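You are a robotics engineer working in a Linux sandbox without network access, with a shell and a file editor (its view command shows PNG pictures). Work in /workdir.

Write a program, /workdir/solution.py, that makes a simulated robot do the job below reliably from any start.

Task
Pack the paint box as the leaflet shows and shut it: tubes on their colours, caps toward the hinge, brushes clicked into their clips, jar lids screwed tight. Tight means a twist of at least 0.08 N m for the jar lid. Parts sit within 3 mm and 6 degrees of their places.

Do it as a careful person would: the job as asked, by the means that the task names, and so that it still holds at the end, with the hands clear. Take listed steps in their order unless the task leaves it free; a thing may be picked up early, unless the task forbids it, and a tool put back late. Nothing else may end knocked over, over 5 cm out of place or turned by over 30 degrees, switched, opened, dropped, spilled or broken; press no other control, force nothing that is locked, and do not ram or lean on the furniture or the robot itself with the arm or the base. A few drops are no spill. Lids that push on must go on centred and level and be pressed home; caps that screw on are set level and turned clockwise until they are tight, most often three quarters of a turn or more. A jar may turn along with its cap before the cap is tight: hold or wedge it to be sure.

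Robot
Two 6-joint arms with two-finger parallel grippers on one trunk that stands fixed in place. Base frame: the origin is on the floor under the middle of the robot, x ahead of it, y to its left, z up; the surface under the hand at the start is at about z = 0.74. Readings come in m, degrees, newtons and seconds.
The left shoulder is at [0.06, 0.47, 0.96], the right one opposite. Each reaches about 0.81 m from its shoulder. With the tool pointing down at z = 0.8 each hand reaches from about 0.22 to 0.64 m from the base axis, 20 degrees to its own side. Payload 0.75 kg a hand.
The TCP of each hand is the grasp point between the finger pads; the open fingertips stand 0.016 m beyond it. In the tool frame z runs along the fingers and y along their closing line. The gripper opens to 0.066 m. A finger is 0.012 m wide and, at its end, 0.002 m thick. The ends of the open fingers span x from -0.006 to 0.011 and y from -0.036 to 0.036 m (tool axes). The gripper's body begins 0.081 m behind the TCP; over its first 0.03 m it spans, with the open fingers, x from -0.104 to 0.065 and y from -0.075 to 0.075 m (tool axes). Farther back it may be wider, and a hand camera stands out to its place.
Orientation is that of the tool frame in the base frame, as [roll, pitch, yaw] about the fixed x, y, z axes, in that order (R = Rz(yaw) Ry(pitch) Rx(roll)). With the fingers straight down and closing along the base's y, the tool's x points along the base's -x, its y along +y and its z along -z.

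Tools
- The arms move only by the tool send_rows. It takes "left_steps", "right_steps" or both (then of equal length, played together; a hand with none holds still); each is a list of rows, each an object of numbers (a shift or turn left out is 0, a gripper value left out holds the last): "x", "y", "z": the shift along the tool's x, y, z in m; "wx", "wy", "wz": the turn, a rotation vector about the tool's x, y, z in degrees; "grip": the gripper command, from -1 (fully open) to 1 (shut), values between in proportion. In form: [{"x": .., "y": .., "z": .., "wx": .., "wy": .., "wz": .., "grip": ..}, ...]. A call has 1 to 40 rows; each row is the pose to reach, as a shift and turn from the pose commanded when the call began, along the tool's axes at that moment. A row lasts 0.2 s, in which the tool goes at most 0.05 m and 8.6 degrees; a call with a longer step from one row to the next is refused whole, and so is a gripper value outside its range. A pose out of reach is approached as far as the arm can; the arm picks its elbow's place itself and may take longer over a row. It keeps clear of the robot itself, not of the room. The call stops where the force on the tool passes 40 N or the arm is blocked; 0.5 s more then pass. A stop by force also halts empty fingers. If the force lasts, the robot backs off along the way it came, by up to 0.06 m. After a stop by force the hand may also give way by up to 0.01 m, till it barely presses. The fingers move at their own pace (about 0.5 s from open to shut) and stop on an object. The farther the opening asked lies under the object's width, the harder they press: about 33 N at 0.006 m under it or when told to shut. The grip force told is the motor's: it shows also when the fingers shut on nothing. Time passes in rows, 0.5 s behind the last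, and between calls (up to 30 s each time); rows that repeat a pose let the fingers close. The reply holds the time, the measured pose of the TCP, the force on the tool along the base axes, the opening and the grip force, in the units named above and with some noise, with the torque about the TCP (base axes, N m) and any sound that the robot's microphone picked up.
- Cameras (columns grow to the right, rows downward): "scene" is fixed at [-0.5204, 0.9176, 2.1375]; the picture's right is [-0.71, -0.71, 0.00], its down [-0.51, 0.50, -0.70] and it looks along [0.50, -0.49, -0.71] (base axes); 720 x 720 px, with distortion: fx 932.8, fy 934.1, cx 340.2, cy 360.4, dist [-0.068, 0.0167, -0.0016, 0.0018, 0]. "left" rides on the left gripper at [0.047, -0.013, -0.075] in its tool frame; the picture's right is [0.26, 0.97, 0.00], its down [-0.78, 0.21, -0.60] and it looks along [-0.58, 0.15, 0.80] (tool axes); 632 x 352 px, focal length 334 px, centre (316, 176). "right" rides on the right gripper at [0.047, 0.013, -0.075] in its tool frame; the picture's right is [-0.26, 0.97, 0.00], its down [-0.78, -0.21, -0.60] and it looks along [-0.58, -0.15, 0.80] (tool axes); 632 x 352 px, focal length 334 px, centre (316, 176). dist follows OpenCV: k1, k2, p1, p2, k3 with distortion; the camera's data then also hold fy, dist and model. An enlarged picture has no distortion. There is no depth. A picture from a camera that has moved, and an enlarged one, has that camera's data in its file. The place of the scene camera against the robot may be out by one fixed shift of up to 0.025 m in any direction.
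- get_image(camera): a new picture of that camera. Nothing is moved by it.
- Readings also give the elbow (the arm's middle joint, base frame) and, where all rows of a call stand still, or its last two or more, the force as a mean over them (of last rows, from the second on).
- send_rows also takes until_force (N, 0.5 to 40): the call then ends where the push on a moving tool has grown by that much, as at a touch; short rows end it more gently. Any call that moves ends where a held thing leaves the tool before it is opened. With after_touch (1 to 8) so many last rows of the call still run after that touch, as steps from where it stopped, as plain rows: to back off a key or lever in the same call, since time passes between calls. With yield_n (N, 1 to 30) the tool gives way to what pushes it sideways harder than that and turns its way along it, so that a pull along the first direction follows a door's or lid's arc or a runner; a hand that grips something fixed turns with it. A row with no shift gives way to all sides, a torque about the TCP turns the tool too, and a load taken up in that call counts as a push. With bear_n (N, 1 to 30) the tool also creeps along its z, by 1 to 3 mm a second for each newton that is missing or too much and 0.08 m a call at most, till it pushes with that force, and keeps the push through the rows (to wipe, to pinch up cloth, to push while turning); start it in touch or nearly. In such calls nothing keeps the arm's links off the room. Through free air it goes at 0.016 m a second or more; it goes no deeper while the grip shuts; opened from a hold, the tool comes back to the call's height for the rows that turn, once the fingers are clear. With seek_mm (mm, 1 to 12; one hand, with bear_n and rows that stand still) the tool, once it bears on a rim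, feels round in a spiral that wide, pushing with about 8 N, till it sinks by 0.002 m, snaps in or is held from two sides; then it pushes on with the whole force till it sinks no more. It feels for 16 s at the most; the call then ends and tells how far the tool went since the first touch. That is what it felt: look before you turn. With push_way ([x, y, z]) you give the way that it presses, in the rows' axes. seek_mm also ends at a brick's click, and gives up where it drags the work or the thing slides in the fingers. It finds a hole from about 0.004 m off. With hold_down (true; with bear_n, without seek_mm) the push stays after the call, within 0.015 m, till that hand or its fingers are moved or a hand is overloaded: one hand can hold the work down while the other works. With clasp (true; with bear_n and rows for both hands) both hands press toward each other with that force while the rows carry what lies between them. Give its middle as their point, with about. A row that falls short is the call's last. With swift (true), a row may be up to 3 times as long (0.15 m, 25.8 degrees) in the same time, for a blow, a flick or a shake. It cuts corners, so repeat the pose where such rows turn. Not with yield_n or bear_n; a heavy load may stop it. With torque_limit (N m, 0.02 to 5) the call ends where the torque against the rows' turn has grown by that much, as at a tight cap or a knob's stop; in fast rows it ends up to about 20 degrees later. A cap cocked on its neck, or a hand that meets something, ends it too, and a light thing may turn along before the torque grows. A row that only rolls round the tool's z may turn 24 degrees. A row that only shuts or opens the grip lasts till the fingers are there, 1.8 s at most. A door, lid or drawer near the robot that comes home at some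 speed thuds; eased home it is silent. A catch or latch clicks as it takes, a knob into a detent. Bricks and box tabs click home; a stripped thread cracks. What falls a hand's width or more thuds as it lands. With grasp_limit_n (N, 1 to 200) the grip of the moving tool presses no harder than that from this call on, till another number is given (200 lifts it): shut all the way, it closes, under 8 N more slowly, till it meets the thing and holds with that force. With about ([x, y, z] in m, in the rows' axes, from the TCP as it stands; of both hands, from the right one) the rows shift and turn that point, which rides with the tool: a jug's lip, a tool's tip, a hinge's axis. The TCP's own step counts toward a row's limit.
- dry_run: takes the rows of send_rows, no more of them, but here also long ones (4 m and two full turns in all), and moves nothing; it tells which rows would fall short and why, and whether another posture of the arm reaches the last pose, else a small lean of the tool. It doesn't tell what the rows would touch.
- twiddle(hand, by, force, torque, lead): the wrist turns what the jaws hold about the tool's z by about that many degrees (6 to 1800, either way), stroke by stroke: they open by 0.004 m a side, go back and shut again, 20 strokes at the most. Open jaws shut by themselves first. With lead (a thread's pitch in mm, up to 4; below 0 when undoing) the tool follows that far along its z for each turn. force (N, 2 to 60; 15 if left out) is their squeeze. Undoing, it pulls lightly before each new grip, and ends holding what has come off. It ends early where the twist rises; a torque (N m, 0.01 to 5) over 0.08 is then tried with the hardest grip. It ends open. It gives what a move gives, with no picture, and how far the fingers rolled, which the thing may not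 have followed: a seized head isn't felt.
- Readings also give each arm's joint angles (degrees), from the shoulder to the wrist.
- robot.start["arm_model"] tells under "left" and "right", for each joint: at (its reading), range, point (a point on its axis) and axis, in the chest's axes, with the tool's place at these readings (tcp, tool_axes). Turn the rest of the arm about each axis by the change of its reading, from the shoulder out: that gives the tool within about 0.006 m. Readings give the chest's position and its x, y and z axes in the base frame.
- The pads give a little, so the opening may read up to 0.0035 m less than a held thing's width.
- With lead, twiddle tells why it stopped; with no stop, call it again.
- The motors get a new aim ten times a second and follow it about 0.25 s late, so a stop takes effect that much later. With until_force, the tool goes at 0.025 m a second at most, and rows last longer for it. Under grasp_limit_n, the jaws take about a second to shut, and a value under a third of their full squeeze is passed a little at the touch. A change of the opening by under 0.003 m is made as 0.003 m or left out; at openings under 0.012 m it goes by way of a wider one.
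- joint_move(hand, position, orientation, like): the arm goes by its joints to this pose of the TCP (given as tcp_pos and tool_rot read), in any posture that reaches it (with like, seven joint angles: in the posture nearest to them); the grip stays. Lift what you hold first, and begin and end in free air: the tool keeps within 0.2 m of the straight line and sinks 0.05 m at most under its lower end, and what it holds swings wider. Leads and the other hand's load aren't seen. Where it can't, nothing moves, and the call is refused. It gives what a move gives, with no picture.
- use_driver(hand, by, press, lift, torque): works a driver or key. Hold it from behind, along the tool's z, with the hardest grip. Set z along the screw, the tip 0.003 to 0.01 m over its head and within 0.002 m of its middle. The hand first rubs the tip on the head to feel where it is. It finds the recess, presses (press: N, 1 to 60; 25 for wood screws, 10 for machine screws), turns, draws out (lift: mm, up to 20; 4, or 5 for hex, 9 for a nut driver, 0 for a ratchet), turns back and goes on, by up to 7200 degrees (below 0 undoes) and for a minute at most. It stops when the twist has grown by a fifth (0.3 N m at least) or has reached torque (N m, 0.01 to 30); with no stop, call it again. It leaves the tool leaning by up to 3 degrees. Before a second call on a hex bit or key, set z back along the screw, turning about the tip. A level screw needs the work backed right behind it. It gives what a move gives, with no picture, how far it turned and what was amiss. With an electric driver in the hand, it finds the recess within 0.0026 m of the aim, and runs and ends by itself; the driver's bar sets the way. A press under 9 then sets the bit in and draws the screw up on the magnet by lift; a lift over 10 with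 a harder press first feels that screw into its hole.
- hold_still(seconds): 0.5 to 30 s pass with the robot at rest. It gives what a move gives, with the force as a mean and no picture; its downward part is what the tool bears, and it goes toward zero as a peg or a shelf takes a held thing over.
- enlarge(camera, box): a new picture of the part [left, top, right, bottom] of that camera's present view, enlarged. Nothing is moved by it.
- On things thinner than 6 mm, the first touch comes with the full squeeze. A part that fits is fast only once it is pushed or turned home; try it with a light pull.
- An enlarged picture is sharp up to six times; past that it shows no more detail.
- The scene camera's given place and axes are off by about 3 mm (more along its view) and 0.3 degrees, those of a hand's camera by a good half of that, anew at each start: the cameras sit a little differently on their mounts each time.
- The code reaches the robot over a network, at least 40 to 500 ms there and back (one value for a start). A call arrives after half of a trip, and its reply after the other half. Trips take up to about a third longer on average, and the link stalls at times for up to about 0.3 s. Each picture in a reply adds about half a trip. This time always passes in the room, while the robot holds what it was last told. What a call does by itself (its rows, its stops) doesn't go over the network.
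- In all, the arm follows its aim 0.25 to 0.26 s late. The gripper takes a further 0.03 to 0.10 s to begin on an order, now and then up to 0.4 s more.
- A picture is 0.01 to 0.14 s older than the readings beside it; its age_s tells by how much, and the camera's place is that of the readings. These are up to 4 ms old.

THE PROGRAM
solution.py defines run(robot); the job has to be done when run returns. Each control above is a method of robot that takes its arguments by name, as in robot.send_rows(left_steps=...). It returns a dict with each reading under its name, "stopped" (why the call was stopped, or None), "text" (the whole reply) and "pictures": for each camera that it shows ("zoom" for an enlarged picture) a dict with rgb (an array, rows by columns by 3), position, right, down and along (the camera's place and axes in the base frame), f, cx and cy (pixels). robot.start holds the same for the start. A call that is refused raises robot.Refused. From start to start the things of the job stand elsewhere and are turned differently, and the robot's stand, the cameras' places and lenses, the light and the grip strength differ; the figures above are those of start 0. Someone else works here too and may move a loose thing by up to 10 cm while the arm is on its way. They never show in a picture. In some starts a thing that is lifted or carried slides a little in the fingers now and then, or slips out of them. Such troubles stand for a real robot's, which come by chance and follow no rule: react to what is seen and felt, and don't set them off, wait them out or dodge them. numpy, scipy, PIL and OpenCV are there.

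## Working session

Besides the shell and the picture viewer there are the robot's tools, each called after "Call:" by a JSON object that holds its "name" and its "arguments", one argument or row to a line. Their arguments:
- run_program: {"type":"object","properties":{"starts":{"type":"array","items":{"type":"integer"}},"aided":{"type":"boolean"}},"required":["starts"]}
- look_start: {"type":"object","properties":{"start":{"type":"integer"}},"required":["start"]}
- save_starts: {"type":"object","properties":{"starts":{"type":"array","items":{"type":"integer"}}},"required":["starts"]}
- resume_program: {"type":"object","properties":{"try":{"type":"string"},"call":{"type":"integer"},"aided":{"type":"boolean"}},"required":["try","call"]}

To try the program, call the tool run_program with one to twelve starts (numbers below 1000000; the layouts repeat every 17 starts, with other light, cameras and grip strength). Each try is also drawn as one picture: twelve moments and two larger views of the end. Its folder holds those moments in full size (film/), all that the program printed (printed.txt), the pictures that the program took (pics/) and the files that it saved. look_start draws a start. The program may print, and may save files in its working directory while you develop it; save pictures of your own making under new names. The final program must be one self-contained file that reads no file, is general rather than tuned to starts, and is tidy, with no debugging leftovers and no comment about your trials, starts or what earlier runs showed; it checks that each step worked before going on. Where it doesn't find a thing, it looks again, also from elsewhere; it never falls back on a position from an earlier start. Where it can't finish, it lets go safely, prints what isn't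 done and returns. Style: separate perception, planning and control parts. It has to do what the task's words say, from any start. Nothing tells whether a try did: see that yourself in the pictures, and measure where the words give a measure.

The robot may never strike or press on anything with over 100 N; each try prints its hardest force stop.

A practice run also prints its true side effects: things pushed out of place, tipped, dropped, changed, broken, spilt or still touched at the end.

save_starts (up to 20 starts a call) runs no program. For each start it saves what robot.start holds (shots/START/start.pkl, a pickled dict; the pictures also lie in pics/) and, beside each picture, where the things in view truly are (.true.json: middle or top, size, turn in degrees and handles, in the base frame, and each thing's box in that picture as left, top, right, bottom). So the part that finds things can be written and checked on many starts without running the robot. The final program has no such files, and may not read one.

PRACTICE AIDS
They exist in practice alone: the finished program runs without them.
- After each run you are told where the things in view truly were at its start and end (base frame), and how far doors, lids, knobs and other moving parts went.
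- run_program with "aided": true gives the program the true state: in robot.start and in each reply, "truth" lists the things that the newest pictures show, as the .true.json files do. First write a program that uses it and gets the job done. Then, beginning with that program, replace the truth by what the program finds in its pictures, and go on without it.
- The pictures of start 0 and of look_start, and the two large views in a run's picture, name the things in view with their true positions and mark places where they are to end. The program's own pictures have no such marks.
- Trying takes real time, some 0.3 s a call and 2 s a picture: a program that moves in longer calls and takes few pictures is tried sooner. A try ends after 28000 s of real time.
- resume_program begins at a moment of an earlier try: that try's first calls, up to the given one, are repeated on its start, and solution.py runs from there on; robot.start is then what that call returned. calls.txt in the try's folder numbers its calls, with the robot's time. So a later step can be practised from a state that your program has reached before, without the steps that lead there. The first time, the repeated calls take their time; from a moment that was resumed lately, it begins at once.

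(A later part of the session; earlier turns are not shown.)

```bash
cd /workdir && cat src/50_control.py src/25_things.py
```

```text
# ======================================================================================
# Control
# ======================================================================================


class Link:
    """The calls to the robot and its latest readings, in millimetres."""

    def __init__(self, robot):
        self.robot, self.start, self.readings = robot, robot.start, robot.start
        self.sounds = []

    def call(self, name, **arguments):
        try:
            reply = getattr(self.robot, name)(**arguments)
        except self.robot.Refused as refusal:
            raise Trouble(f"{name} was refused: {refusal}") from refusal
        if "left_tcp_pos" in reply:
            self.readings = reply
        self.sounds += [line for line in reply["text"].splitlines() if line.startswith("heard")]
        return reply

    def picture(self, camera):
        return self.call("get_image", camera=camera)["pictures"][camera]

    def enlarged(self, camera, box):
        return self.call("enlarge", camera=camera, box=[int(edge) for edge in box])["pictures"]["zoom"]

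    def read_tool(self, side):
        angles = Rotation.from_euler("xyz", self.readings[f"{side}_tool_rot"], degrees=True)
        return pose(1000 * np.array(self.readings[f"{side}_tcp_pos"]), angles.as_matrix())

    def joints(self, side):
        return joints_at(side, self.read_tool(side))

    def opening(self, side):
        return 1000 * self.readings[f"{side}_grip_width"]


class Lag:
    """How far each joint comes to rest short of its aim, by gravity and friction; refined with every free move."""

    def __init__(self):
        self.sense = np.ones(6)
        self.factors = np.array([[0, 0.18, 0, 0], [-1.1, 1.05, -0.35, 0.12], [-0.15, 0.35, 0.1, 0.1],
                                 [0, 0.15, 0, 0], [0, 0.22, 0.1, 0], [0, 0.2, 0, 0]])
        self.spread = np.array([np.diag(np.square([0.3, 0.12, 0.1, 0.05]))] * 6)

    def terms(self, joints):
        upper, fore, hand = np.radians(np.cumsum(joints[[1, 2, 4]]))
        upper, fore, hand = 0.6 * math.cos(upper) + 3 * math.sin(upper), 3 * math.sin(fore), 2 * math.sin(hand)
        load = np.array([0, upper + 0.55 * fore + 0.2 * hand - 3.3, fore + 0.4 * hand - 2.3, 0, hand, 0])
        return np.c_[np.ones(6), self.sense, load, load * self.sense]

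    def at(self, joints):
        return (self.terms(joints) * self.factors).sum(1)

    def by_gravity(self, joints):
        return (self.terms(joints) * self.factors)[:, ::2].sum(1)

    def learn(self, joints, lag, which):
        for k, terms in zip(np.flatnonzero(which), self.terms(joints)[which]):
            spread = self.spread[k]
            spread[0, 0] += 0.04 ** 2
            gain = spread @ terms / (terms @ spread @ terms + 0.17 ** 2)
            self.factors[k] += gain * (lag[k] - terms @ self.factors[k])
            self.spread[k] = spread - np.outer(gain, terms @ spread)


class Arm:
    """Moves one arm to true poses. Its aim is the pose last commanded, as the robot reads poses."""
    STIFFNESS = np.array([0.75, 4.6, 3.96, 0.175, 0.65, 0.18])
    NOTICEABLE = np.array([0.04, 0.06, 0.08, 0.12, 0.1, 0.15])

    def __init__(self, link, side, calibration):
        self.link, self.side, self.calibration = link, side, calibration
        self.lag, self.aim = Lag(), link.read_tool(side)
        self.load = self.held = self.origin = None
        self.width = 0.0

    @property
    def joints(self):
        return self.link.joints(self.side)

    @property
    def tool(self):
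        return self.calibration.tool(self.side, self.joints)

    @property
    def opening(self):
        return self.link.opening(self.side)

    @property
    def holds(self):
        return self.load is not None and -5.5 < self.opening - self.width < 3

    def height_over(self, tool):
        return (apply(self.tool, PAD) - apply(tool, PAD))[2]

    def rows_to(self, aims):
        sixes = (six_of(inverse(self.aim) @ aim) * (0.001, 0.001, 0.001, 1, 1, 1) for aim in aims)
        return [dict(zip(("x", "y", "z", "wx", "wy", "wz"), map(float, six))) for six in sixes]

    def send(self, aims, opening=None, expect_stop=False, **options):
        """Sends aims as rows. A stop or a pose out of reach makes the robot's aim the measured pose."""
        for first in range(0, len(aims), 40):
            rows = self.rows_to(aims[first:first + 40])
            if opening is not None:
                rows = [dict(row, grip=float(np.clip(1 - 2 * opening / WIDE, -1, 1))) for row in rows]
            reply = self.link.call("send_rows", **{f"{self.side}_steps": rows}, **options)
            self.aim = aims[first + len(rows) - 1]
            if reply["stopped"] or "out of reach" in reply["text"]:
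                self.aim = self.link.read_tool(self.side)
                if not (reply["stopped"] and expect_stop):
                    raise Trouble(reply["stopped"] or "a pose was out of reach")
                break
        return reply

    def set_aim(self):
        """Commands the present pose outright, in free air, so that the aim is known again."""
        self.aim = tool_at(self.side, self.joints + self.lag.factors[:, 0])
        try:
            self.link.call("joint_move", hand=self.side, position=list(self.aim[:3, 3] / 1000),
                           orientation=list(Rotation.from_matrix(self.aim[:3, :3]).as_euler("xyz", degrees=True)))
        except Trouble:
            self.aim = tool_at(self.side, self.joints + self.lag.at(self.joints))

    def aims_between(self, first, last, step):
        """Aims along a straight line in the joints, close enough together for one row each."""
        count = max(1, math.ceil(np.abs((last - first) / (3.2, 3.2, 4, 7.5, 7.5, 7.5)).max()))
        while True:
            aims = [tool_at(self.side, joints) for joints in np.linspace(first, last, count + 1)]
            excess = (np.array(list(map(gap, aims, aims[1:]))) / (step, 8.2)).max()
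            if excess <= 1:
                return aims[1:]
            count = max(count + 1, int(count * excess))

    def follow(self, path, opening=None, step=38, free=True, **options):
        """Goes through read joints, aiming beyond each by the lag expected there."""
        joints, aim, aims, run = self.joints, joints_at(self.side, self.aim), [], np.zeros(6)
        for target in path:
            moving = np.abs(target - joints) > self.NOTICEABLE
            sense = np.where(moving, np.sign(target - joints), self.lag.sense)
            run = np.where(sense == self.lag.sense, run, 0) + np.abs(target - joints) * moving
            self.lag.sense = sense
            joints, last, aim = np.where(moving, target, joints), aim, np.where(moving, target + self.lag.at(target), aim)
            aims += self.aims_between(last, aim, step)
        reply = self.send(aims + aims[-1:], opening, **options)
        if free:
            lag = aim - self.joints
            if np.abs(lag - self.lag.at(self.joints))[run > 0.1].max(initial=0) < 1.6:
                self.lag.learn(self.joints, lag, run > 0.1)
        return reply

    def move(self, *tools, step=20, **options):
        """Goes in straight lines through true poses."""
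        path = []
        for start, end in zip((self.tool,) + tools, tools):
            far, angle = gap(start, end)
            count = max(1, math.ceil(max(1.3 * far / step, angle / 5)))
            path += [self.calibration.joints(self.side, between(start, end, k / count)) for k in range(1, count + 1)]
        if min(map(joint_room, path[len(path) // 2:])) < -6:
            raise Trouble("a pose lies outside the arm's range")
        return self.follow(path, step=max(step, 25), **options)

    def settle(self, tool, within=0.8, tries=3):
        """Comes to rest at a true pose, in free air, by repeated small moves."""
        for _ in range(tries):
            if norm(apply(self.tool, PAD) - apply(tool, PAD)) < within and gap(self.tool, tool)[1] < 1:
                break
            self.move(tool)

    def grip(self, opening, force=None):
        return self.send([self.aim] * 2, opening, **({} if force is None else {"grasp_limit_n": force}))

    def release(self, play):
        self.grip(min(WIDE, self.opening + play))

    def sag_for(self, force):
        """The joint offsets with which the fingertips push with this force (N, base axes) on what stops them."""
        joints = self.joints
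        rates = np.array([apply(tool_at(self.side, joints + 0.01 * axis), PAD) for axis in np.eye(6)])
        rates = (rates - apply(tool_at(self.side, joints), PAD)) / 1000 / math.radians(0.01)
        return rates @ force / self.STIFFNESS

    def shift_aim(self, joints, rows=3, **options):
        """Moves the aim by so much in each joint, whatever the arm does."""
        first = joints_at(self.side, self.aim)
        aims = [tool_at(self.side, q) for q in np.linspace(first, first + joints, rows + 1)[1:]]
        return self.send(aims + aims[-1:], **options)

    def press(self, forces, done):
        """Presses down with each force in turn till done() holds, and eases off again."""
        sag, applied = self.sag_for(-Z), 0.0
        for force in forces:
            if done():
                break
            if self.shift_aim(sag * (force - applied), expect_stop=True)["stopped"]:
                return
            applied = force
        if applied:
            self.shift_aim(-sag * applied)

    def lean(self, force):
        """Aims so that the arm, its friction aside, bears down with this force where it stands."""
        aim = self.joints + self.lag.by_gravity(self.joints) + self.sag_for(-Z * force)
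        self.shift_aim(aim - joints_at(self.side, self.aim), 1)

    def spin(self, angle, **options):
        """Turns the wrist alone; tells why it was stopped, if it was."""
        return self.shift_aim(np.eye(6)[5] * angle, max(2, min(8, math.ceil(abs(angle) / 3.3)), math.ceil(abs(angle) / 6.7)), **options)["stopped"]

    def twist(self, last_spin, torque, stride):
        """Turns the wrist clockwise up to a joint angle, bearing down lightly; tells whether it meets that torque."""
        def resists(angle, **options):
            stopped = self.spin(angle, expect_stop=True, **options)
            astray = np.abs(apply(self.tool, PAD * Z) - axis + 1.5 * Z).max() > 6.5 or abs(self.opening - width) > 2.5
            if astray or (stopped and "torque" not in stopped):
                raise Trouble("the fingers have lost their hold in turning")
            return bool(stopped) or -self.tool[:3, 2] @ self.link.readings[f"{self.side}_wrist_torque"] > torque

        axis, width = apply(self.tool, PAD * Z), self.opening
        self.lean(4)
        for _ in range(16):
            angle = min(stride, last_spin - self.joints[5])
            if angle < 3:
                break
            if resists(angle, torque_limit=torque):
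                self.lean(4)
                holds_firm = sum([resists(3.3) for _ in range(4)][1:]) >= 2
                self.lean(4)
                if holds_firm:
                    return True
        return False

    def can_reach(self, tool):
        """Asks the robot whether its own body leaves room for a true pose."""
        last = self.calibration.joints(self.side, tool)
        aims = [tool_at(self.side, q) for q in np.linspace(self.joints, last, 7)[1:]]
        above = [shifted(aim, Z * 50) for aim in aims[:-1]]
        reply = self.link.call("dry_run", **{f"{self.side}_steps": self.rows_to(above + aims[-1:])})
        return "robot's body" not in reply["text"]


@dataclass(eq=False)
class Thing:
    """Something on the table. Its pose is None till it is found; doubt is how far off that pose may be."""
    kind: str
    colour: str
    shape: Shape
    height: float
    period: float
    steps: tuple
    pose: np.ndarray = None
    doubt: float = math.inf
    last: np.ndarray = None
    seat: np.ndarray = None
    in_box: np.ndarray = None
    placings: int = 0
    packed: bool = False
    strokes: int = 0
    tight: bool = False

    def __str__(self):
        return f"{self.colour} {self.kind}" if self.kind in ("tube", "brush") else self.kind


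def new_thing(kind, colour=None):
    """A thing with the height of its middle over what it lies on, its symmetry and its search steps."""
    if kind == "tube":
        return Thing(kind, colour, tube_shape(colour), 9.3, 360, (3.5, 5, 10))
    if kind == "brush":
        return Thing(kind, colour, brush_shape(colour), BRUSH_RADIUS[colour], 360, (7, 2.5, 3))
    return Thing(kind, *{"jar": ("amber", JAR, 18, 90, (4, 4, 15)), "tin": ("metal", TIN, 19, 180, (4, 4, 15)),
                         "lid": ("black", LID, 5, 1, (3, 3, 1)), "rest": ("white", REST, 0, 180, (5, 5, 6)),
                         "box": ("wood", OPEN_BOX, 0, 360, (12, 12, 8))}[kind])


SCATTER = (np.arange(1, 601)[:, None] * np.array([0.8191725, 0.6710436, 0.5497005])) % 1


def colour_scores(view, thing, frame, shifts, others):
    """How well the picture's colours fit the thing at each shift, and what share of it shows there."""
    shape, own = thing.shape, COLOUR[thing.colour]
    low, high = shape.corners.min(0), shape.corners.max(0)
    rim = np.array([1, 1, 0]) * max(6.0, 0.25 * shape.half[:2].min())
    aims = apply(frame, low - rim + SCATTER[:600 if shape.radius > 80 else 300] * (high - low + 2 * rim))
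    rays = unit(aims - view.eye)
    depth, colour, _, body = cast_into(view.eye, rays, [(shape, frame)])
    points = np.where(body[:, None] == 0, view.eye + rays * depth[:, None], aims)
    whole = ((body == 0) & (colour != COLOUR["print"])).sum()
    far, behind, _, _ = cast_into(view.eye, rays, others)
    keep = (colour != COLOUR["print"]) & (far > norm(points - view.eye) - 4)
    points, colour, behind, inside = points[keep], colour[keep], behind[keep], body[keep] == 0
    rows, columns = view.index(view.project(points.astype(np.float32) + shifts[:, None]))
    free = view.free[rows, columns]
    odds = view.likeness()[np.where(inside, colour, own), rows, columns] * free

    def mean(values, weights, doubt):
        return values @ weights / (free @ weights + doubt * weights.sum() + 1e-6)
    within = mean(odds, inside / np.sqrt(np.bincount(colour, minlength=len(COLOURS))[colour] + 4.0), 0.06)
    within *= np.clip(mean(odds, 1.0 * (inside & (colour == own)), 0.02) / 0.55, 0, 1)
    spill = mean(odds + 0.1 * free, 1.0 * (~inside & (behind != own)), 0)
    bare = 1 - mean(free - view.likeness()[COLOUR["table"], rows, columns] * free,
                    1.0 * (~inside & (behind == COLOUR["table"])), 0.1)
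    return within * (1.08 - 0.8 * spill) * np.clip(0.3 + 1.4 * bare, 0, 1), free @ (1.0 * inside) / max(whole, 1)


def match_colours(view, thing, frame, reach, others=(), finer=1.0):
    """The best pose within reach (x, y, turn) of the frame by colours alone, with its score."""
    best = (0.0, frame)
    axes = [np.arange(-(far // step), far // step + 1) * step for far, step in zip(reach, np.array(thing.steps) * finer)]
    for yaw in axes[2][np.abs(axes[2]) <= thing.period / 2]:
        turned = frame @ level_pose(0, 0, 0, yaw)
        shifts = (grid(*axes[:2]) @ turned[:3, :2].T).astype(np.float32)
        scores, shares = colour_scores(view, thing, turned, shifts, list(others))
        scores = scores * np.clip(0.3 + 1.2 * shares, 0, 1)
        if scores.max() > best[0]:
            best = (float(scores.max()), shifted(turned, shifts[scores.argmax()]))
    return best


def label_roll(view, frame):
    """How far a tube has rolled, by the side on which its label differs from the bare ring next to it;
    None if the label doesn't show."""
    frame, angles = levelled(frame), np.arange(-64, 65, 4.0)
    normals = np.sin(np.radians(angles))[:, None, None] * X + np.cos(np.radians(angles))[:, None, None] * Z
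    points = apply(frame, 9.5 * normals + np.outer(np.r_[1.5, 2.5, 3.5, 9:26], Y))
    facing = ((normals @ frame[:3, :3].T) * unit(view.eye - points)).sum(2) > 0.25
    shown = (view.shows(points) & facing).all(1)
    tints = tint_of(cv2.remap(view.rgb, view.project(points).astype(np.float32), None, cv2.INTER_LINEAR))
    marked = norm(tints[:, 3:] - tints[:, :3].mean(1, keepdims=True)).mean(1) * shown
    worth = ndimage.uniform_filter1d(marked, 9, mode="constant")
    if worth.max() < 0.12 or shown[np.abs(angles) <= 36].mean() < 0.85:
        return None
    return float(np.average(angles, weights=marked ** 2 * (np.abs(angles - angles[worth.argmax()]) <= 24)))


CELL = 4.0
CELLS = grid(np.arange(196, 840, CELL), np.arange(-720, 720, CELL)).reshape(161, 360, 2)


def at_level(places, height):
    return np.concatenate([places, np.full(places.shape[:-1] + (1,), height)], axis=-1)


def seeds_for(view, thing, cells, level, count, amid):
    """Up to so many places among the given cells that show the thing's colour best, amid another colour."""
    rows, columns = view.index(view.project(at_level(CELLS, level + thing.shape.half[2] * 0.7)))
    free = view.free[rows, columns].astype(np.float32)
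    odds, ground = view.likeness()[[COLOUR[thing.colour], COLOUR[amid]]][:, rows, columns] * free
    blur = (4 if thing.kind == "brush" else 8) / CELL
    worth = ndimage.gaussian_filter(odds * cells, blur, mode="constant")
    worth -= 0.8 * ndimage.gaussian_filter(odds, 4 * blur, mode="nearest")
    worth *= np.clip(3 * ndimage.gaussian_filter(ground, 7) / (ndimage.gaussian_filter(free, 7) + 0.01), 0, 1)
    seeds = []
    while len(seeds) < count and worth.max() > 0.12:
        seeds.append(CELLS[np.unravel_index(worth.argmax(), worth.shape)])
        worth[norm(CELLS - seeds[-1]) < min(60, thing.shape.radius * 1.2)] = 0
    return seeds


def search(view, thing, cells, level, others=(), count=4, amid="table"):
    """Likely poses of the thing with its middle at that level, the best first, with their scores."""
    found = []
    reach = np.maximum(thing.shape.half[:2] * 0.85, thing.steps[:2])
    for seed in seeds_for(view, thing, cells, level, count, amid):
        score, frame = match_colours(view, thing, level_pose(*seed, level, 0), (*reach, 180), others)
        if score > 0.12:
            found.append(match_colours(view, thing, frame, 1.01 * np.array(thing.steps), others, 1 / 3))
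    return sorted(found, key=lambda entry: -entry[0])


def footprint_distance(shape, frame, places):
    """How far places (x, y) lie outside the rectangle under a shape; negative inside."""
    corners = shape.corners @ (turn(-Z * yaw_of(frame)) @ frame[:3, :3]).T
    low, high = corners.min(0)[:2], corners.max(0)[:2]
    local = (places - frame[:2, 3]) @ turn(Z * yaw_of(frame))[:2, :2]
    beyond = np.maximum(low - local, local - high)
    return norm(np.maximum(beyond, 0)) + np.minimum(beyond.max(-1), 0)
```

```bash
cd /workdir && cat src/30_world.py
```

```text
class Calibration:
    """How the arms truly lie against their readings, learnt from pictures of the box, and the box's place.

    For each arm the state holds joint offsets, a shift of its base and an offset of its tool.
    """
    ARM = {"left": slice(0, 15), "right": slice(15, 30)}
    BOX = slice(30, 33)

    def __init__(self):
        self.state = np.zeros(33)
        self.spread = np.diag(np.square(([1.5] * 6 + [1, 1, 2] + [0.7] * 3 + [0.25] * 3) * 2 + [30, 30, 5]))
        self.mount = dict(MOUNT)

    @property
    def box(self):
        x, y, yaw = self.state[self.BOX]
        return level_pose(x, y, TABLE, yaw)

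    def tool(self, side, joints, state=None):
        """The true pose of the tool at these read joints."""
        errors = (self.state if state is None else state)[self.ARM[side]]
        return shifted(tool_at(side, joints + errors[:6]), errors[6:9]) @ motion(errors[9:])

    def joints(self, side, tool):
        """The read joints at which the tool truly has this pose."""
        errors = self.state[self.ARM[side]]
        joints = joints_at(side, shifted(tool @ inverse(motion(errors[9:])), -errors[6:9]))
        return joints - errors[:6]

    def put_box(self, frame, shift, angle):
        self.state[self.BOX] = *frame[:2, 3], yaw_of(frame)
        self.spread[self.BOX] = self.spread[:, self.BOX] = 0
        self.loosen_box(shift, angle)

    def loosen_box(self, shift, angle):
        self.spread[self.BOX, self.BOX] += np.diag(np.square([shift, shift, angle]))

    def rates(self, side, joints):
        """The box's pose in the tool frame, and how it changes with the state."""
        def seen(state):
            x, y, yaw = state[self.BOX]
            return inverse(self.tool(side, joints, state)) @ level_pose(x, y, TABLE, yaw)
        now, rates = seen(self.state), np.zeros((6, 33))
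        for k in np.r_[self.ARM[side], self.BOX]:
            rates[:, k] = six_of(inverse(now) @ seen(self.state + 0.01 * np.eye(33)[k])) / 0.01
        return now, rates

    def noise(self, side, rates):
        at_tool = rates[:, self.ARM[side]][:, 9:]
        return at_tool @ spread_of([0.35] * 3 + [0.1] * 3) @ at_tool.T

    def box_spread(self, side, joints):
        """The covariance, in the box's axes, of where that hand will see the box."""
        _, rates = self.rates(side, joints)
        return rates @ self.spread @ rates.T + self.noise(side, rates)

    def learn(self, side, joints, fit):
        """Takes in a sight of the box, unless it is at odds with what is known."""
        seen, before = inverse(self.tool(side, joints)) @ fit.pose, self.state
        for _ in range(3):
            expected, rates = self.rates(side, joints)
            surprise = six_of(inverse(expected) @ seen) + rates @ (self.state - before)
            weight = np.linalg.inv(rates @ self.spread @ rates.T + self.noise(side, rates) + 2 * fit.spread)
            gain = self.spread @ rates.T @ weight
            self.state = before + gain @ surprise
        if surprise @ weight @ surprise > 30:
            self.state = before
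            return False
        self.spread = self.spread - gain @ rates @ self.spread
        self.spread = (self.spread + self.spread.T) / 2
        return True


class World:
    """What is known of the table and the things on it."""

    def __init__(self):
        self.calibration = Calibration()
        self.box, self.rest = new_thing("box"), new_thing("rest")
        self.cover = COVER_OPEN
        self.tubes = [new_thing("tube", colour) for colour in TUBE_COLOURS]
        self.brushes = [new_thing("brush", colour) for colour in BRUSH_RADIUS]
        self.tin = new_thing("tin")
        self.jars = [new_thing("jar"), new_thing("jar")]
        self.lids = [new_thing("lid"), new_thing("lid")]
        self.parts = self.tubes + self.brushes + [self.tin] + self.jars + self.lids
        for tube, x in zip(self.tubes, SLOT_X):
            tube.seat = pose((x, -50.8, 17.5))
        for brush, y in zip(self.brushes, CLIP_Y):
            brush.seat = pose((-27, y, 21 + BRUSH_RADIUS[brush.colour]))
        for part, (x, y, _) in zip(self.jars + [self.tin], POCKETS):
            part.seat = pose((x, y, FLOOR + part.height))
        for lid, (x, y, _) in zip(self.lids, POCKETS):
            lid.seat = pose((x, y, LID_TIGHT + THREAD_LENGTH))
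        self.clear = np.zeros(CELLS.shape[:2], bool)
        self.clutter = ~self.clear
        self.edge, self.sightings = 215.0, np.zeros((2, len(CELLS)))
        self.unseen = self.on_table(CELLS).astype(float)

    def on_table(self, points, margin=0.0):
        """Whether points lie over the part of the table that the arms can work on, or within a margin of it."""
        x, y = points[..., 0], points[..., 1]
        return (x > self.edge - margin) & (x < max(730.0, self.edge + 440) + margin) & (np.abs(y) < 620 + margin)

    def note_table(self, shown, bare):
        """The table's near edge is the nearest row of cells in which a good share has shown its colour."""
        self.sightings += np.array([shown, bare])[..., np.abs(CELLS[0, :, 1]) < 600].sum(2)
        rows = ndimage.binary_opening(self.sightings[1] > 0.25 * self.sightings[0] + 10, np.ones(6))
        if rows.any():
            self.edge = CELLS[rows.argmax(), 0, 0]
        if self.sightings[0, max(rows.argmax() - 5, 0)] > 60:
            self.unseen[CELLS[..., 0] < self.edge + 10] = 0
        self.mark_clear(bare | (footprint_distance(OPEN_BOX, self.box.pose, CELLS) < 50))

    def put_box(self, frame):
        self.box.pose = frame
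        for part in self.parts:
            if part.in_box is not None:
                part.pose = frame @ part.in_box

    def put(self, thing, frame, doubt=math.inf):
        """Notes a thing's pose (None: it is lost). What lies in the box moves with it from then on."""
        thing.last = thing.last if thing.pose is None else thing.pose
        thing.pose, thing.doubt, thing.in_box = frame, doubt, None
        if frame is not None and (np.abs(apply(inverse(self.box.pose), frame[:3, 3])[:2]) < BOX_HALF).all():
            thing.in_box = inverse(self.box.pose) @ frame
        elif doubt < 15:
            near = footprint_distance(thing.shape, frame, CELLS) < 24
            self.unseen[near] = 0
            self.mark_clear(near)

    def put_in_hand(self, thing, frame):
        thing.pose, thing.doubt, thing.in_box, thing.packed, thing.strokes = frame, math.inf, None, False, 0

    def mark_clear(self, cells):
        """Clutter is what has never been seen to be bare table or to lie by a known thing."""
        self.clear |= cells
        self.clutter = ndimage.binary_opening(~self.clear & (CELLS[..., 0] > self.edge + 20), np.ones((7, 7)))

    def put_rest(self):
        """The rest lies under the brushes, with the middle one over its middle."""
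        frames = np.array([brush.pose for brush in self.brushes if brush.doubt < 15])
        if len(frames) == 3 and all(norm(frames[:, :3, 3] - frames[:, :3, 3].mean(0)) < 45):
            self.put(self.rest, level_pose(*frames[:, :2, 3].mean(0), TABLE, yaw_of(frames.sum(0))), 5)

    def places_beside(self, thing, level):
        """For a brush, the free notches of the rest beside another brush that lies on it."""
        lying = [brush.pose for brush in self.brushes if brush.pose is not None and brush.in_box is None]
        if thing.kind != "brush" or not lying:
            return []
        places = [levelled(lying[0] @ pose(Y * 33.3 * notch), level) for notch in (1, -1, 2, -2)]
        return [place for place in places if all(gap(place, other)[0] > 20 for other in lying)]

    def level_of(self, thing, frame):
        """The height of a thing's middle by what it lies on at that place; None if it is astray in the box."""
        place = apply(inverse(self.box.pose), frame[:3, 3])
        if (np.abs(place[:2]) < BOX_HALF).all():
            seated = norm((place - thing.seat[:3, 3])[:2]) < 7
            lowest = thing.seat[2, 3] - THREAD_LENGTH * (thing.kind == "lid")
            return TABLE + np.clip(place[2], lowest, thing.seat[2, 3]) if seated else None
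        on_rest = self.rest.pose is None or footprint_distance(REST, self.rest.pose, frame[:2, 3]) < 0
        return TABLE + thing.height + REST_HEIGHT * (thing.kind == "brush" and on_rest)

    def with_box_at(self, frame):
        """A copy of the world in which the box stands elsewhere, and nothing lies there before it."""
        other = copy.copy(self)
        other.box, other.rest, *other.parts = map(copy.copy, [self.box, self.rest] + self.parts)
        other.put_box(frame)
        for part in other.known(other.rest):
            if part.in_box is None and footprint_distance(BOX, frame, part.pose[:2, 3]) < 25:
                part.pose = None
        return other

    def known(self, *skipped):
        return [thing for thing in [self.rest] + self.parts if thing.pose is not None and thing not in skipped]

    def twins_of(self, thing):
        return [other for other in self.known(thing) if (other.kind, other.colour) == (thing.kind, thing.colour)]

    def bodies(self, *skipped):
        """The shape and pose of all that is known."""
        bodies = [(thing.shape, thing.pose) for thing in self.known(*skipped)]
        if self.box.pose is not None:
            bodies.append((COVER, self.box.pose @ cover_at(self.cover)))
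            if self.box not in skipped:
                bodies.append((BOX, self.box.pose))
        return bodies


def in_seat(thing):
    """Whether a thing has been seen in its seat: with room to spare at first, within bounds after many placings."""
    if thing.in_box is None or thing.doubt > 8:
        return False
    off = inverse(thing.seat) @ thing.in_box
    x, y, z = off[:3, 3]
    if thing.kind == "lid":
        return math.hypot(x, y) < 3 and z < 5
    if thing.kind == "tube":
        y = np.clip(y, *TUBE_PLAY)
    distance, angle, roll = (2.6, 4.5, 15) if thing.placings < 4 else (3.2, 6, 45)
    return math.hypot(x, y) < distance and z < 3 and abs(wrap(yaw_of(off), thing.period)) < angle and abs(roll_of(off)) < roll


def is_cocked(thing):
    """Whether a thing is a lid that has slid to one side on its jar's neck, where it lies tilted."""
    if thing.kind != "lid" or thing.in_box is None:
        return False
    return 3 <= norm((thing.in_box - thing.seat)[:2, 3]) < 9 and thing.in_box[2, 3] > RIM


def over_jar(world, lid):
    """A lid's pose if it were level on its jar, which has a little play in its pocket."""
    off = np.clip(lid.in_box[:2, 3] - lid.seat[:2, 3], -0.6, 0.6)
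    return world.box.pose @ level_pose(*(lid.seat[:2, 3] + off), lid.in_box[2, 3], yaw_of(lid.in_box))


class Eyes:
    """Takes pictures and keeps the world up to date from them."""

    def __init__(self, link, world):
        self.link, self.world, self.calibration = link, world, world.calibration
        self.masks, self.scene_shift = {}, np.zeros(3)
        self.sighting, self.hands_saw_box = None, False

    def robot_balls(self, side):
        joints = self.link.joints(side)
        elbow = arm_frames(side, joints)[0]
        upper = np.r_[np.linspace(SHOULDER[side], elbow, 8), np.linspace(SHOULDER[side] - 200 * Z, SHOULDER[side], 5)]
        return np.r_[arm_balls(side, joints, hand_balls(self.link.opening(side))), np.c_[upper, np.full(13, 50.0)]]

    def calibrate_mount(self, side):
        picture = self.link.picture(side)
        mount, agreement = fit_mount(picture, side, self.link.opening(side))
        self.calibration.mount[side] = mount if agreement > 0.5 else MOUNT[side]
        self.masks[side] = View(picture, self.calibration.mount[side])
        self.masks[side].hide_fingers(np.eye(4), WIDE)
        return agreement > 0.8

    def hand_view(self, side):
        tool = self.calibration.tool(side, self.link.joints(side))
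        view = View(self.link.picture(side), tool @ self.calibration.mount[side])
        view.side, view.tool = side, tool
        view.hide_fingers(tool, self.link.opening(side))
        view.hide_balls(self.robot_balls(SIDES[side == "left"]))
        view.balance(self.world)
        return view

    def scene_view(self, middle, radius):
        """An enlarged picture, from the fixed camera, of the table round a place."""
        whole = self.link.start["pictures"]["scene"]
        overview = View(whole, camera_of(whole))
        ring = np.array([(radius * math.cos(a), radius * math.sin(a), z) for a in np.arange(8) * np.pi / 4 for z in (0, 150)])
        pixels = overview.project(ring + (*middle[:2], TABLE))
        size = min(np.ptp(pixels, axis=0).max(), overview.size.min())
        corner = np.clip((pixels.min(0) + pixels.max(0) - size) / 2, 0, overview.size - size)
        picture = self.link.enlarged("scene", np.r_[corner, corner + size])
        view = View(picture, shifted(camera_of(picture), self.scene_shift))
        for side in SIDES:
            view.hide_balls(self.robot_balls(side))
        view.balance(self.world)
        return view

    def spot_box(self, guess):
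        """The box's pose as the fixed camera has it, sought ever farther from the guess; None if it isn't seen."""
        world = self.world
        shape = OPEN_BOX if world.cover else SHUT_BOX
        searches = [(level_pose(470, 0, TABLE, 0), 430, (270, 270, 180))]
        if guess is not None:
            searches[:0] = [(guess, 300, (0, 0, 0)), (guess, 300, (125, 125, 40))]
        view = None
        for frame, radius, reach in searches:
            if view is None or radius > 300:
                view = self.scene_view(frame[:3, 3], radius)
            if any(reach):
                model = dataclasses.replace(world.box, shape=shape)
                _, frame = match_colours(view, model, frame, reach, finer=1.5)
                _, frame = match_colours(view, model, frame, (19, 19, 13), finer=0.5)
            contents = [(part.shape, frame @ part.in_box) for part in world.parts if part.in_box is not None]
            fit = fit_edges(view, shape, frame, spread_of((15, 15, 1, 0.4, 0.4, 5)), contents, (12, 12, 5))
            stands = not any(reach) and is_near(frame, fit.pose, 4, 1.3)
            if fit.support > (0.55 if stands else 0.7) and fit.count > 60:
                return levelled(fit.pose, TABLE)
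        return None

    def find_box(self, guess=None):
        """Checks the box's place with the fixed camera, and tells whether it has been moved.

        While the box stays put, that camera's pose is shifted till it has the box where the hands have it.
        """
        world = self.world
        frame = self.spot_box(world.box.pose if guess is None else guess)
        if frame is None:
            raise Trouble("the box is not to be seen")
        moved = not any(known is not None and is_near(known, frame, 4, 1.3) for known in (self.sighting, world.box.pose))
        if moved:
            self.calibration.put_box(frame, *((3, 0.7) if self.scene_shift.any() else (18, 1.5)))
            world.put_box(self.calibration.box)
            world.mark_clear(footprint_distance(OPEN_BOX, frame, CELLS) < 20)
            self.sighting = frame
        elif self.hands_saw_box:
            shift = world.box.pose[:3, 3] - frame[:3, 3]
            self.scene_shift, self.sighting = self.scene_shift + shift, shifted(frame, shift)
        self.hands_saw_box = False
        return moved

    def see_cover(self):
        """Notes whether the box's lid is open or down."""
        world = self.world
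        view = self.scene_view(world.box.pose[:3, 3], 300)

        def support(angle):
            frame = world.box.pose @ cover_at(angle)
            return fit_edges(view, COVER, frame, spread_of((3, 3, 3, 1, 1, 1)), [(BOX, world.box.pose)]).support
        world.cover = max((COVER_OPEN, 0.0), key=support)

    def see_box(self, view):
        """Whether the box is found in a hand's view; then view.box is its pose as this view has it."""
        world, calibration, joints = self.world, self.calibration, self.link.joints(view.side)
        spread, guess = calibration.box_spread(view.side, joints), calibration.box
        reach = 3 * np.sqrt(np.diag(spread))[[0, 1, 5]]
        if max(reach[:2]) > 12 or reach[2] > 5:
            others = [(part.shape, part.pose) for part in world.known() if part.in_box is None]
            _, guess = match_colours(view, world.box, guess, reach, others)
            _, guess = match_colours(view, world.box, guess, (12.1, 12.1, 8.1), others, 1 / 3)
        fit = fit_edges(view, BOX, guess, 3 * spread + spread_of((1.5, 1.5, 0.5, 0.15, 0.15, 0.4)),
                        world.bodies(world.box), np.clip(reach, (2.5, 2.5, 1), (9, 9, 4)))
        if fit.support < 0.66 or fit.count < 50:
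            return False
        if not calibration.learn(view.side, joints, fit):
            calibration.loosen_box(10, 3)
            if not calibration.learn(view.side, joints, fit):
                return False
        world.put_box(calibration.box)
        self.hands_saw_box = True
        tool = calibration.tool(view.side, joints)
        view.box = tool @ inverse(view.tool) @ fit.pose
        view.tool, view.camera = tool, tool @ calibration.mount[view.side]
        return True

    def rate(self, view, thing, guess, spread, slack):
        """How well edges and colours agree on the thing near the guess (0 if they don't), and its pose."""
        others = self.world.bodies(thing)
        fit = fit_edges(view, thing.shape, guess, spread, others, slack)
        (score,), (share,) = colour_scores(view, thing, fit.pose, np.zeros((1, 3)), others)
        good = fit.count >= 14 and share > 0.3 and fit.support > 0.6 and score > 0.25
        good = good and all(gap(twin.pose, fit.pose)[0] > 20 for twin in self.world.twins_of(thing))
        return (fit.support + score + 0.25 * min(share - 0.8, 0)) * good, fit.pose

    def confirm(self, view, thing, guess, spread, slack, least=1.15):
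        """The thing's pose near the guess, or None. It may lie the other way round, and a tube may have rolled."""
        rating, frame = self.rate(view, thing, guess, spread, slack)
        if thing.period == 360 and 0 < rating < 1.6:
            other_rating, other = self.rate(view, thing, frame @ HALF_TURN, spread, slack)
            if other_rating > rating + 0.15 * (thing.in_box is not None):
                rating, frame = other_rating, other
        if thing.kind == "tube" and norm(guess[:3, 3] - view.eye) < 260:
            rating, frame = self.best_roll(view, thing, frame if rating else guess, spread, slack)
        return frame if rating > least else None

    def best_roll(self, view, tube, frame, spread, slack):
        """Rates a tube on each of the sides that it can rest on, and picks one by its outline and its label."""
        fits = [self.rate(view, tube, rolled(levelled(frame), roll), spread, slack) for roll in RESTING_ROLLS]
        label = label_roll(view, max(fits, key=first_of)[1])
        likely, weight = (roll_of(frame), 0.1) if label is None else (np.clip(label, -30, 30), 0.3)
        return max(fits, key=lambda fit: fit[0] - weight * ((roll_of(fit[1]) - likely) / 30) ** 2 - 9 * (fit[0] == 0))

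    def share_shown(self, view, thing, frame):
        return colour_scores(view, thing, frame, np.zeros((1, 3)), self.world.bodies(thing))[1][0]

    def doubt_in(self, view, thing, frame):
        """How far off a pose found in this view may be; a thing that is partly hidden may be misread."""
        far = norm(frame[:3, 3] - view.eye)
        hidden = max(0.0, 0.85 - self.share_shown(view, thing, frame))
        return (12.0 if view.side is None else 1.0 + far / 80) + hidden * (far > 220) * 90

    def see(self, view, thing):
        """Whether the thing is found at or near its known pose, which is then brought up to date."""
        guess, level = thing.pose, self.world.level_of(thing, thing.pose)
        turns = 8 if thing.period > 1 else 0.1
        if level is None:
            spread = spread_of((8, 8, 2, 3, 3, turns))
        else:
            rise = 1.5 if thing.kind == "lid" and thing.in_box is not None else 0.1
            roll = min(RESTING_ROLLS, key=lambda roll: abs(roll - roll_of(guess))) * (thing.kind == "tube")
            guess, spread = rolled(levelled(guess, level), roll), spread_of((8, 8, rise, 0.2, 0.2, turns))
        slack = (5, 5, 5 * (thing.period > 1))
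        frame = self.confirm(view, thing, guess, spread, slack) if thing.doubt < 8 else None
        if frame is None:
            reach = 14 + 1.5 * min(thing.doubt, 30)
            _, guess = match_colours(view, thing, guess, (reach, reach, 16), self.world.bodies(thing))
            frame = self.confirm(view, thing, guess, spread, slack)
        if frame is not None:
            self.world.put(thing, frame, self.doubt_in(view, thing, frame))
        return frame is not None

    def seek(self, view, thing):
        """Whether the thing is found anywhere on the table in this view."""
        world = self.world
        covered = OPEN_BOX if thing.kind == "brush" else BOX
        cells = world.on_table(CELLS, 30) & (footprint_distance(covered, world.box.pose, CELLS) > 0)
        rivals = [other for other in world.known(thing) if "brush" not in (other.kind, thing.kind)]
        for other in rivals:
            cells &= footprint_distance(other.shape, other.pose, CELLS) > 0
        if view.side is not None:
            cells &= norm(at_level(CELLS, TABLE) - view.eye) < 620
        spread = spread_of((8, 8, 0.5, 0.3, 0.3, 8 if thing.period > 1 else 0.1))
        level = TABLE + thing.height + REST_HEIGHT * (thing.kind == "brush")
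        likely = [guess for score, guess in search(view, thing, cells, level, world.bodies(thing)) if score > 0.33]
        for guess in world.places_beside(thing, level) + likely:
            guess = pose(view.on_level(view.project(guess[None, :3, 3]), world.level_of(thing, guess) or level)[0],
                         guess[:3, :3])
            frame = self.confirm(view, thing, guess, spread, (4, 4, 5 * (thing.period > 1)), 1.3)
            if frame is None or footprint_distance(covered, world.box.pose, frame[:2, 3]) < 0:
                continue
            if all(footprint_distance(other.shape, other.pose, frame[:2, 3]) > 4 for other in rivals):
                world.put(thing, frame, self.doubt_in(view, thing, frame))
                return True
        return False

    def seek_in_box(self, view, thing):
        """Whether the thing is found in its seat, or astray in or on the box."""
        world, spread = self.world, spread_of((8, 8, 6, 10, 10, 8 if thing.period > 1 else 0.1))
        slack, others = (4, 4, 5 * (thing.period > 1)), self.world.bodies(thing)
        guesses = [(1.0, world.box.pose @ thing.seat)]
        cells = footprint_distance(BOX_HULL, world.box.pose, CELLS) < 10
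        for rise in (12, 30):
            guesses += search(view, thing, cells, TABLE + rise + thing.height, others, 3, "floor")
        ratings = [self.rate(view, thing, guess, spread, slack) for score, guess in guesses if score > 0.33]
        rating, frame = max(ratings, key=first_of)
        if rating < 1.5:
            return False
        world.put(thing, frame, 12)
        return True

    def see_bare_table(self, view):
        """Notes where the table is bare; gives the cells that the view shows and those of them that are bare."""
        points, box = at_level(CELLS, TABLE), self.world.box.pose
        rows, columns = view.index(view.project(points))
        shown = (view.free[rows, columns] > 0) & (norm(points - view.eye) < (750 if view.side else math.inf))
        hiding = [(BOX_HULL, box), (COVER_HULL, box @ cover_at(self.world.cover))]
        shown[shown] = cast_into(view.eye, unit(points[shown] - view.eye), hiding)[3] < 0
        bare = shown & (view.likeness()[COLOUR["table"], rows, columns] > 0.4)
        self.world.note_table(shown, bare)
        return shown, bare

    def take_stock(self, view):
        """Looks for everything in a view from high up. Small patches amid bare table stay worth another look."""
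        world = self.world
        if view.side is not None:
            self.see_box(view)
        shown, bare = self.see_bare_table(view)
        for thing in world.parts:
            if thing.pose is None:
                self.seek(view, thing)
            elif thing.in_box is None and thing.doubt > 12 and self.doubt_in(view, thing, thing.pose) < thing.doubt:
                if not self.see(view, thing):
                    world.put(thing, None)
                    self.seek(view, thing)
        if world.rest.pose is None:
            world.put_rest()
        inner = ndimage.binary_erosion(shown, iterations=4)
        world.unseen[inner] *= np.where(ndimage.binary_closing(bare, iterations=10), 0.6, 0.04)[inner]
        world.unseen[ndimage.binary_erosion(bare, iterations=2)] = 0

    def finds_seated(self, view, part):
        """Whether a part is seen where it belongs; if not, its known pose stays as it was."""
        before = copy.copy(part)
        if part.in_box is not None and self.share_shown(view, part, part.pose) > 0.5 and self.see(view, part) and in_seat(part):
            return True
        part.pose, part.in_box, part.doubt = before.pose, before.in_box, before.doubt
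        return False

    def is_down(self, view, lid):
        """Whether a lid is seen at the lower end of its jar's thread."""
        guess = view.box @ shifted(lid.seat, -Z * THREAD_LENGTH / 2)
        fit = fit_edges(view, lid.shape, guess, spread_of((0.4, 0.4, 4, 0.2, 0.2, 0.1)), self.world.bodies(lid))
        return fit.support > 0.6 and apply(inverse(view.box), fit.pose[:3, 3])[2] < LID_TIGHT + 1.5

    def see_held(self, view, thing, held):
        """The pose of a held thing in the tool frame, starting from the one expected; None if it doesn't show."""
        guess, others = view.tool @ held, self.world.bodies(thing)
        axes, slack = held[:3, :3].T, np.abs(held[:3, :3].T @ (7, 0, 0)) * (1, 1, 0)
        if thing.period == 1:
            slack = (4, 4, 0)
        deep = 0.4 if thing.kind == "brush" else 1.5
        cases = (((1.5, 0.5, 0.4, 0.2, 0.2, 0.7), None, 0), ((5, 0.5, deep, 0.2, 0.6, 0.7), slack, 0.015),
                 ((5, 0.7, 2, 0.5, 5, 2), slack, 0.1))
        fits = [fit_edges(view, thing.shape, guess, spread_of(sigmas, axes), others, shifts) for sigmas, shifts, _ in cases]
        fit = fits[np.argmax([fit.support - handicap for fit, (_, _, handicap) in zip(fits, cases)])]
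        return inverse(view.tool) @ fit.pose if fit.support > 0.55 and fit.count >= 12 else None


def camera_of(picture):
    axes = Rotation.from_matrix(np.c_[picture["right"], picture["down"], picture["along"]]).as_matrix()
    return pose(1000 * np.array(picture["position"]), axes)
```

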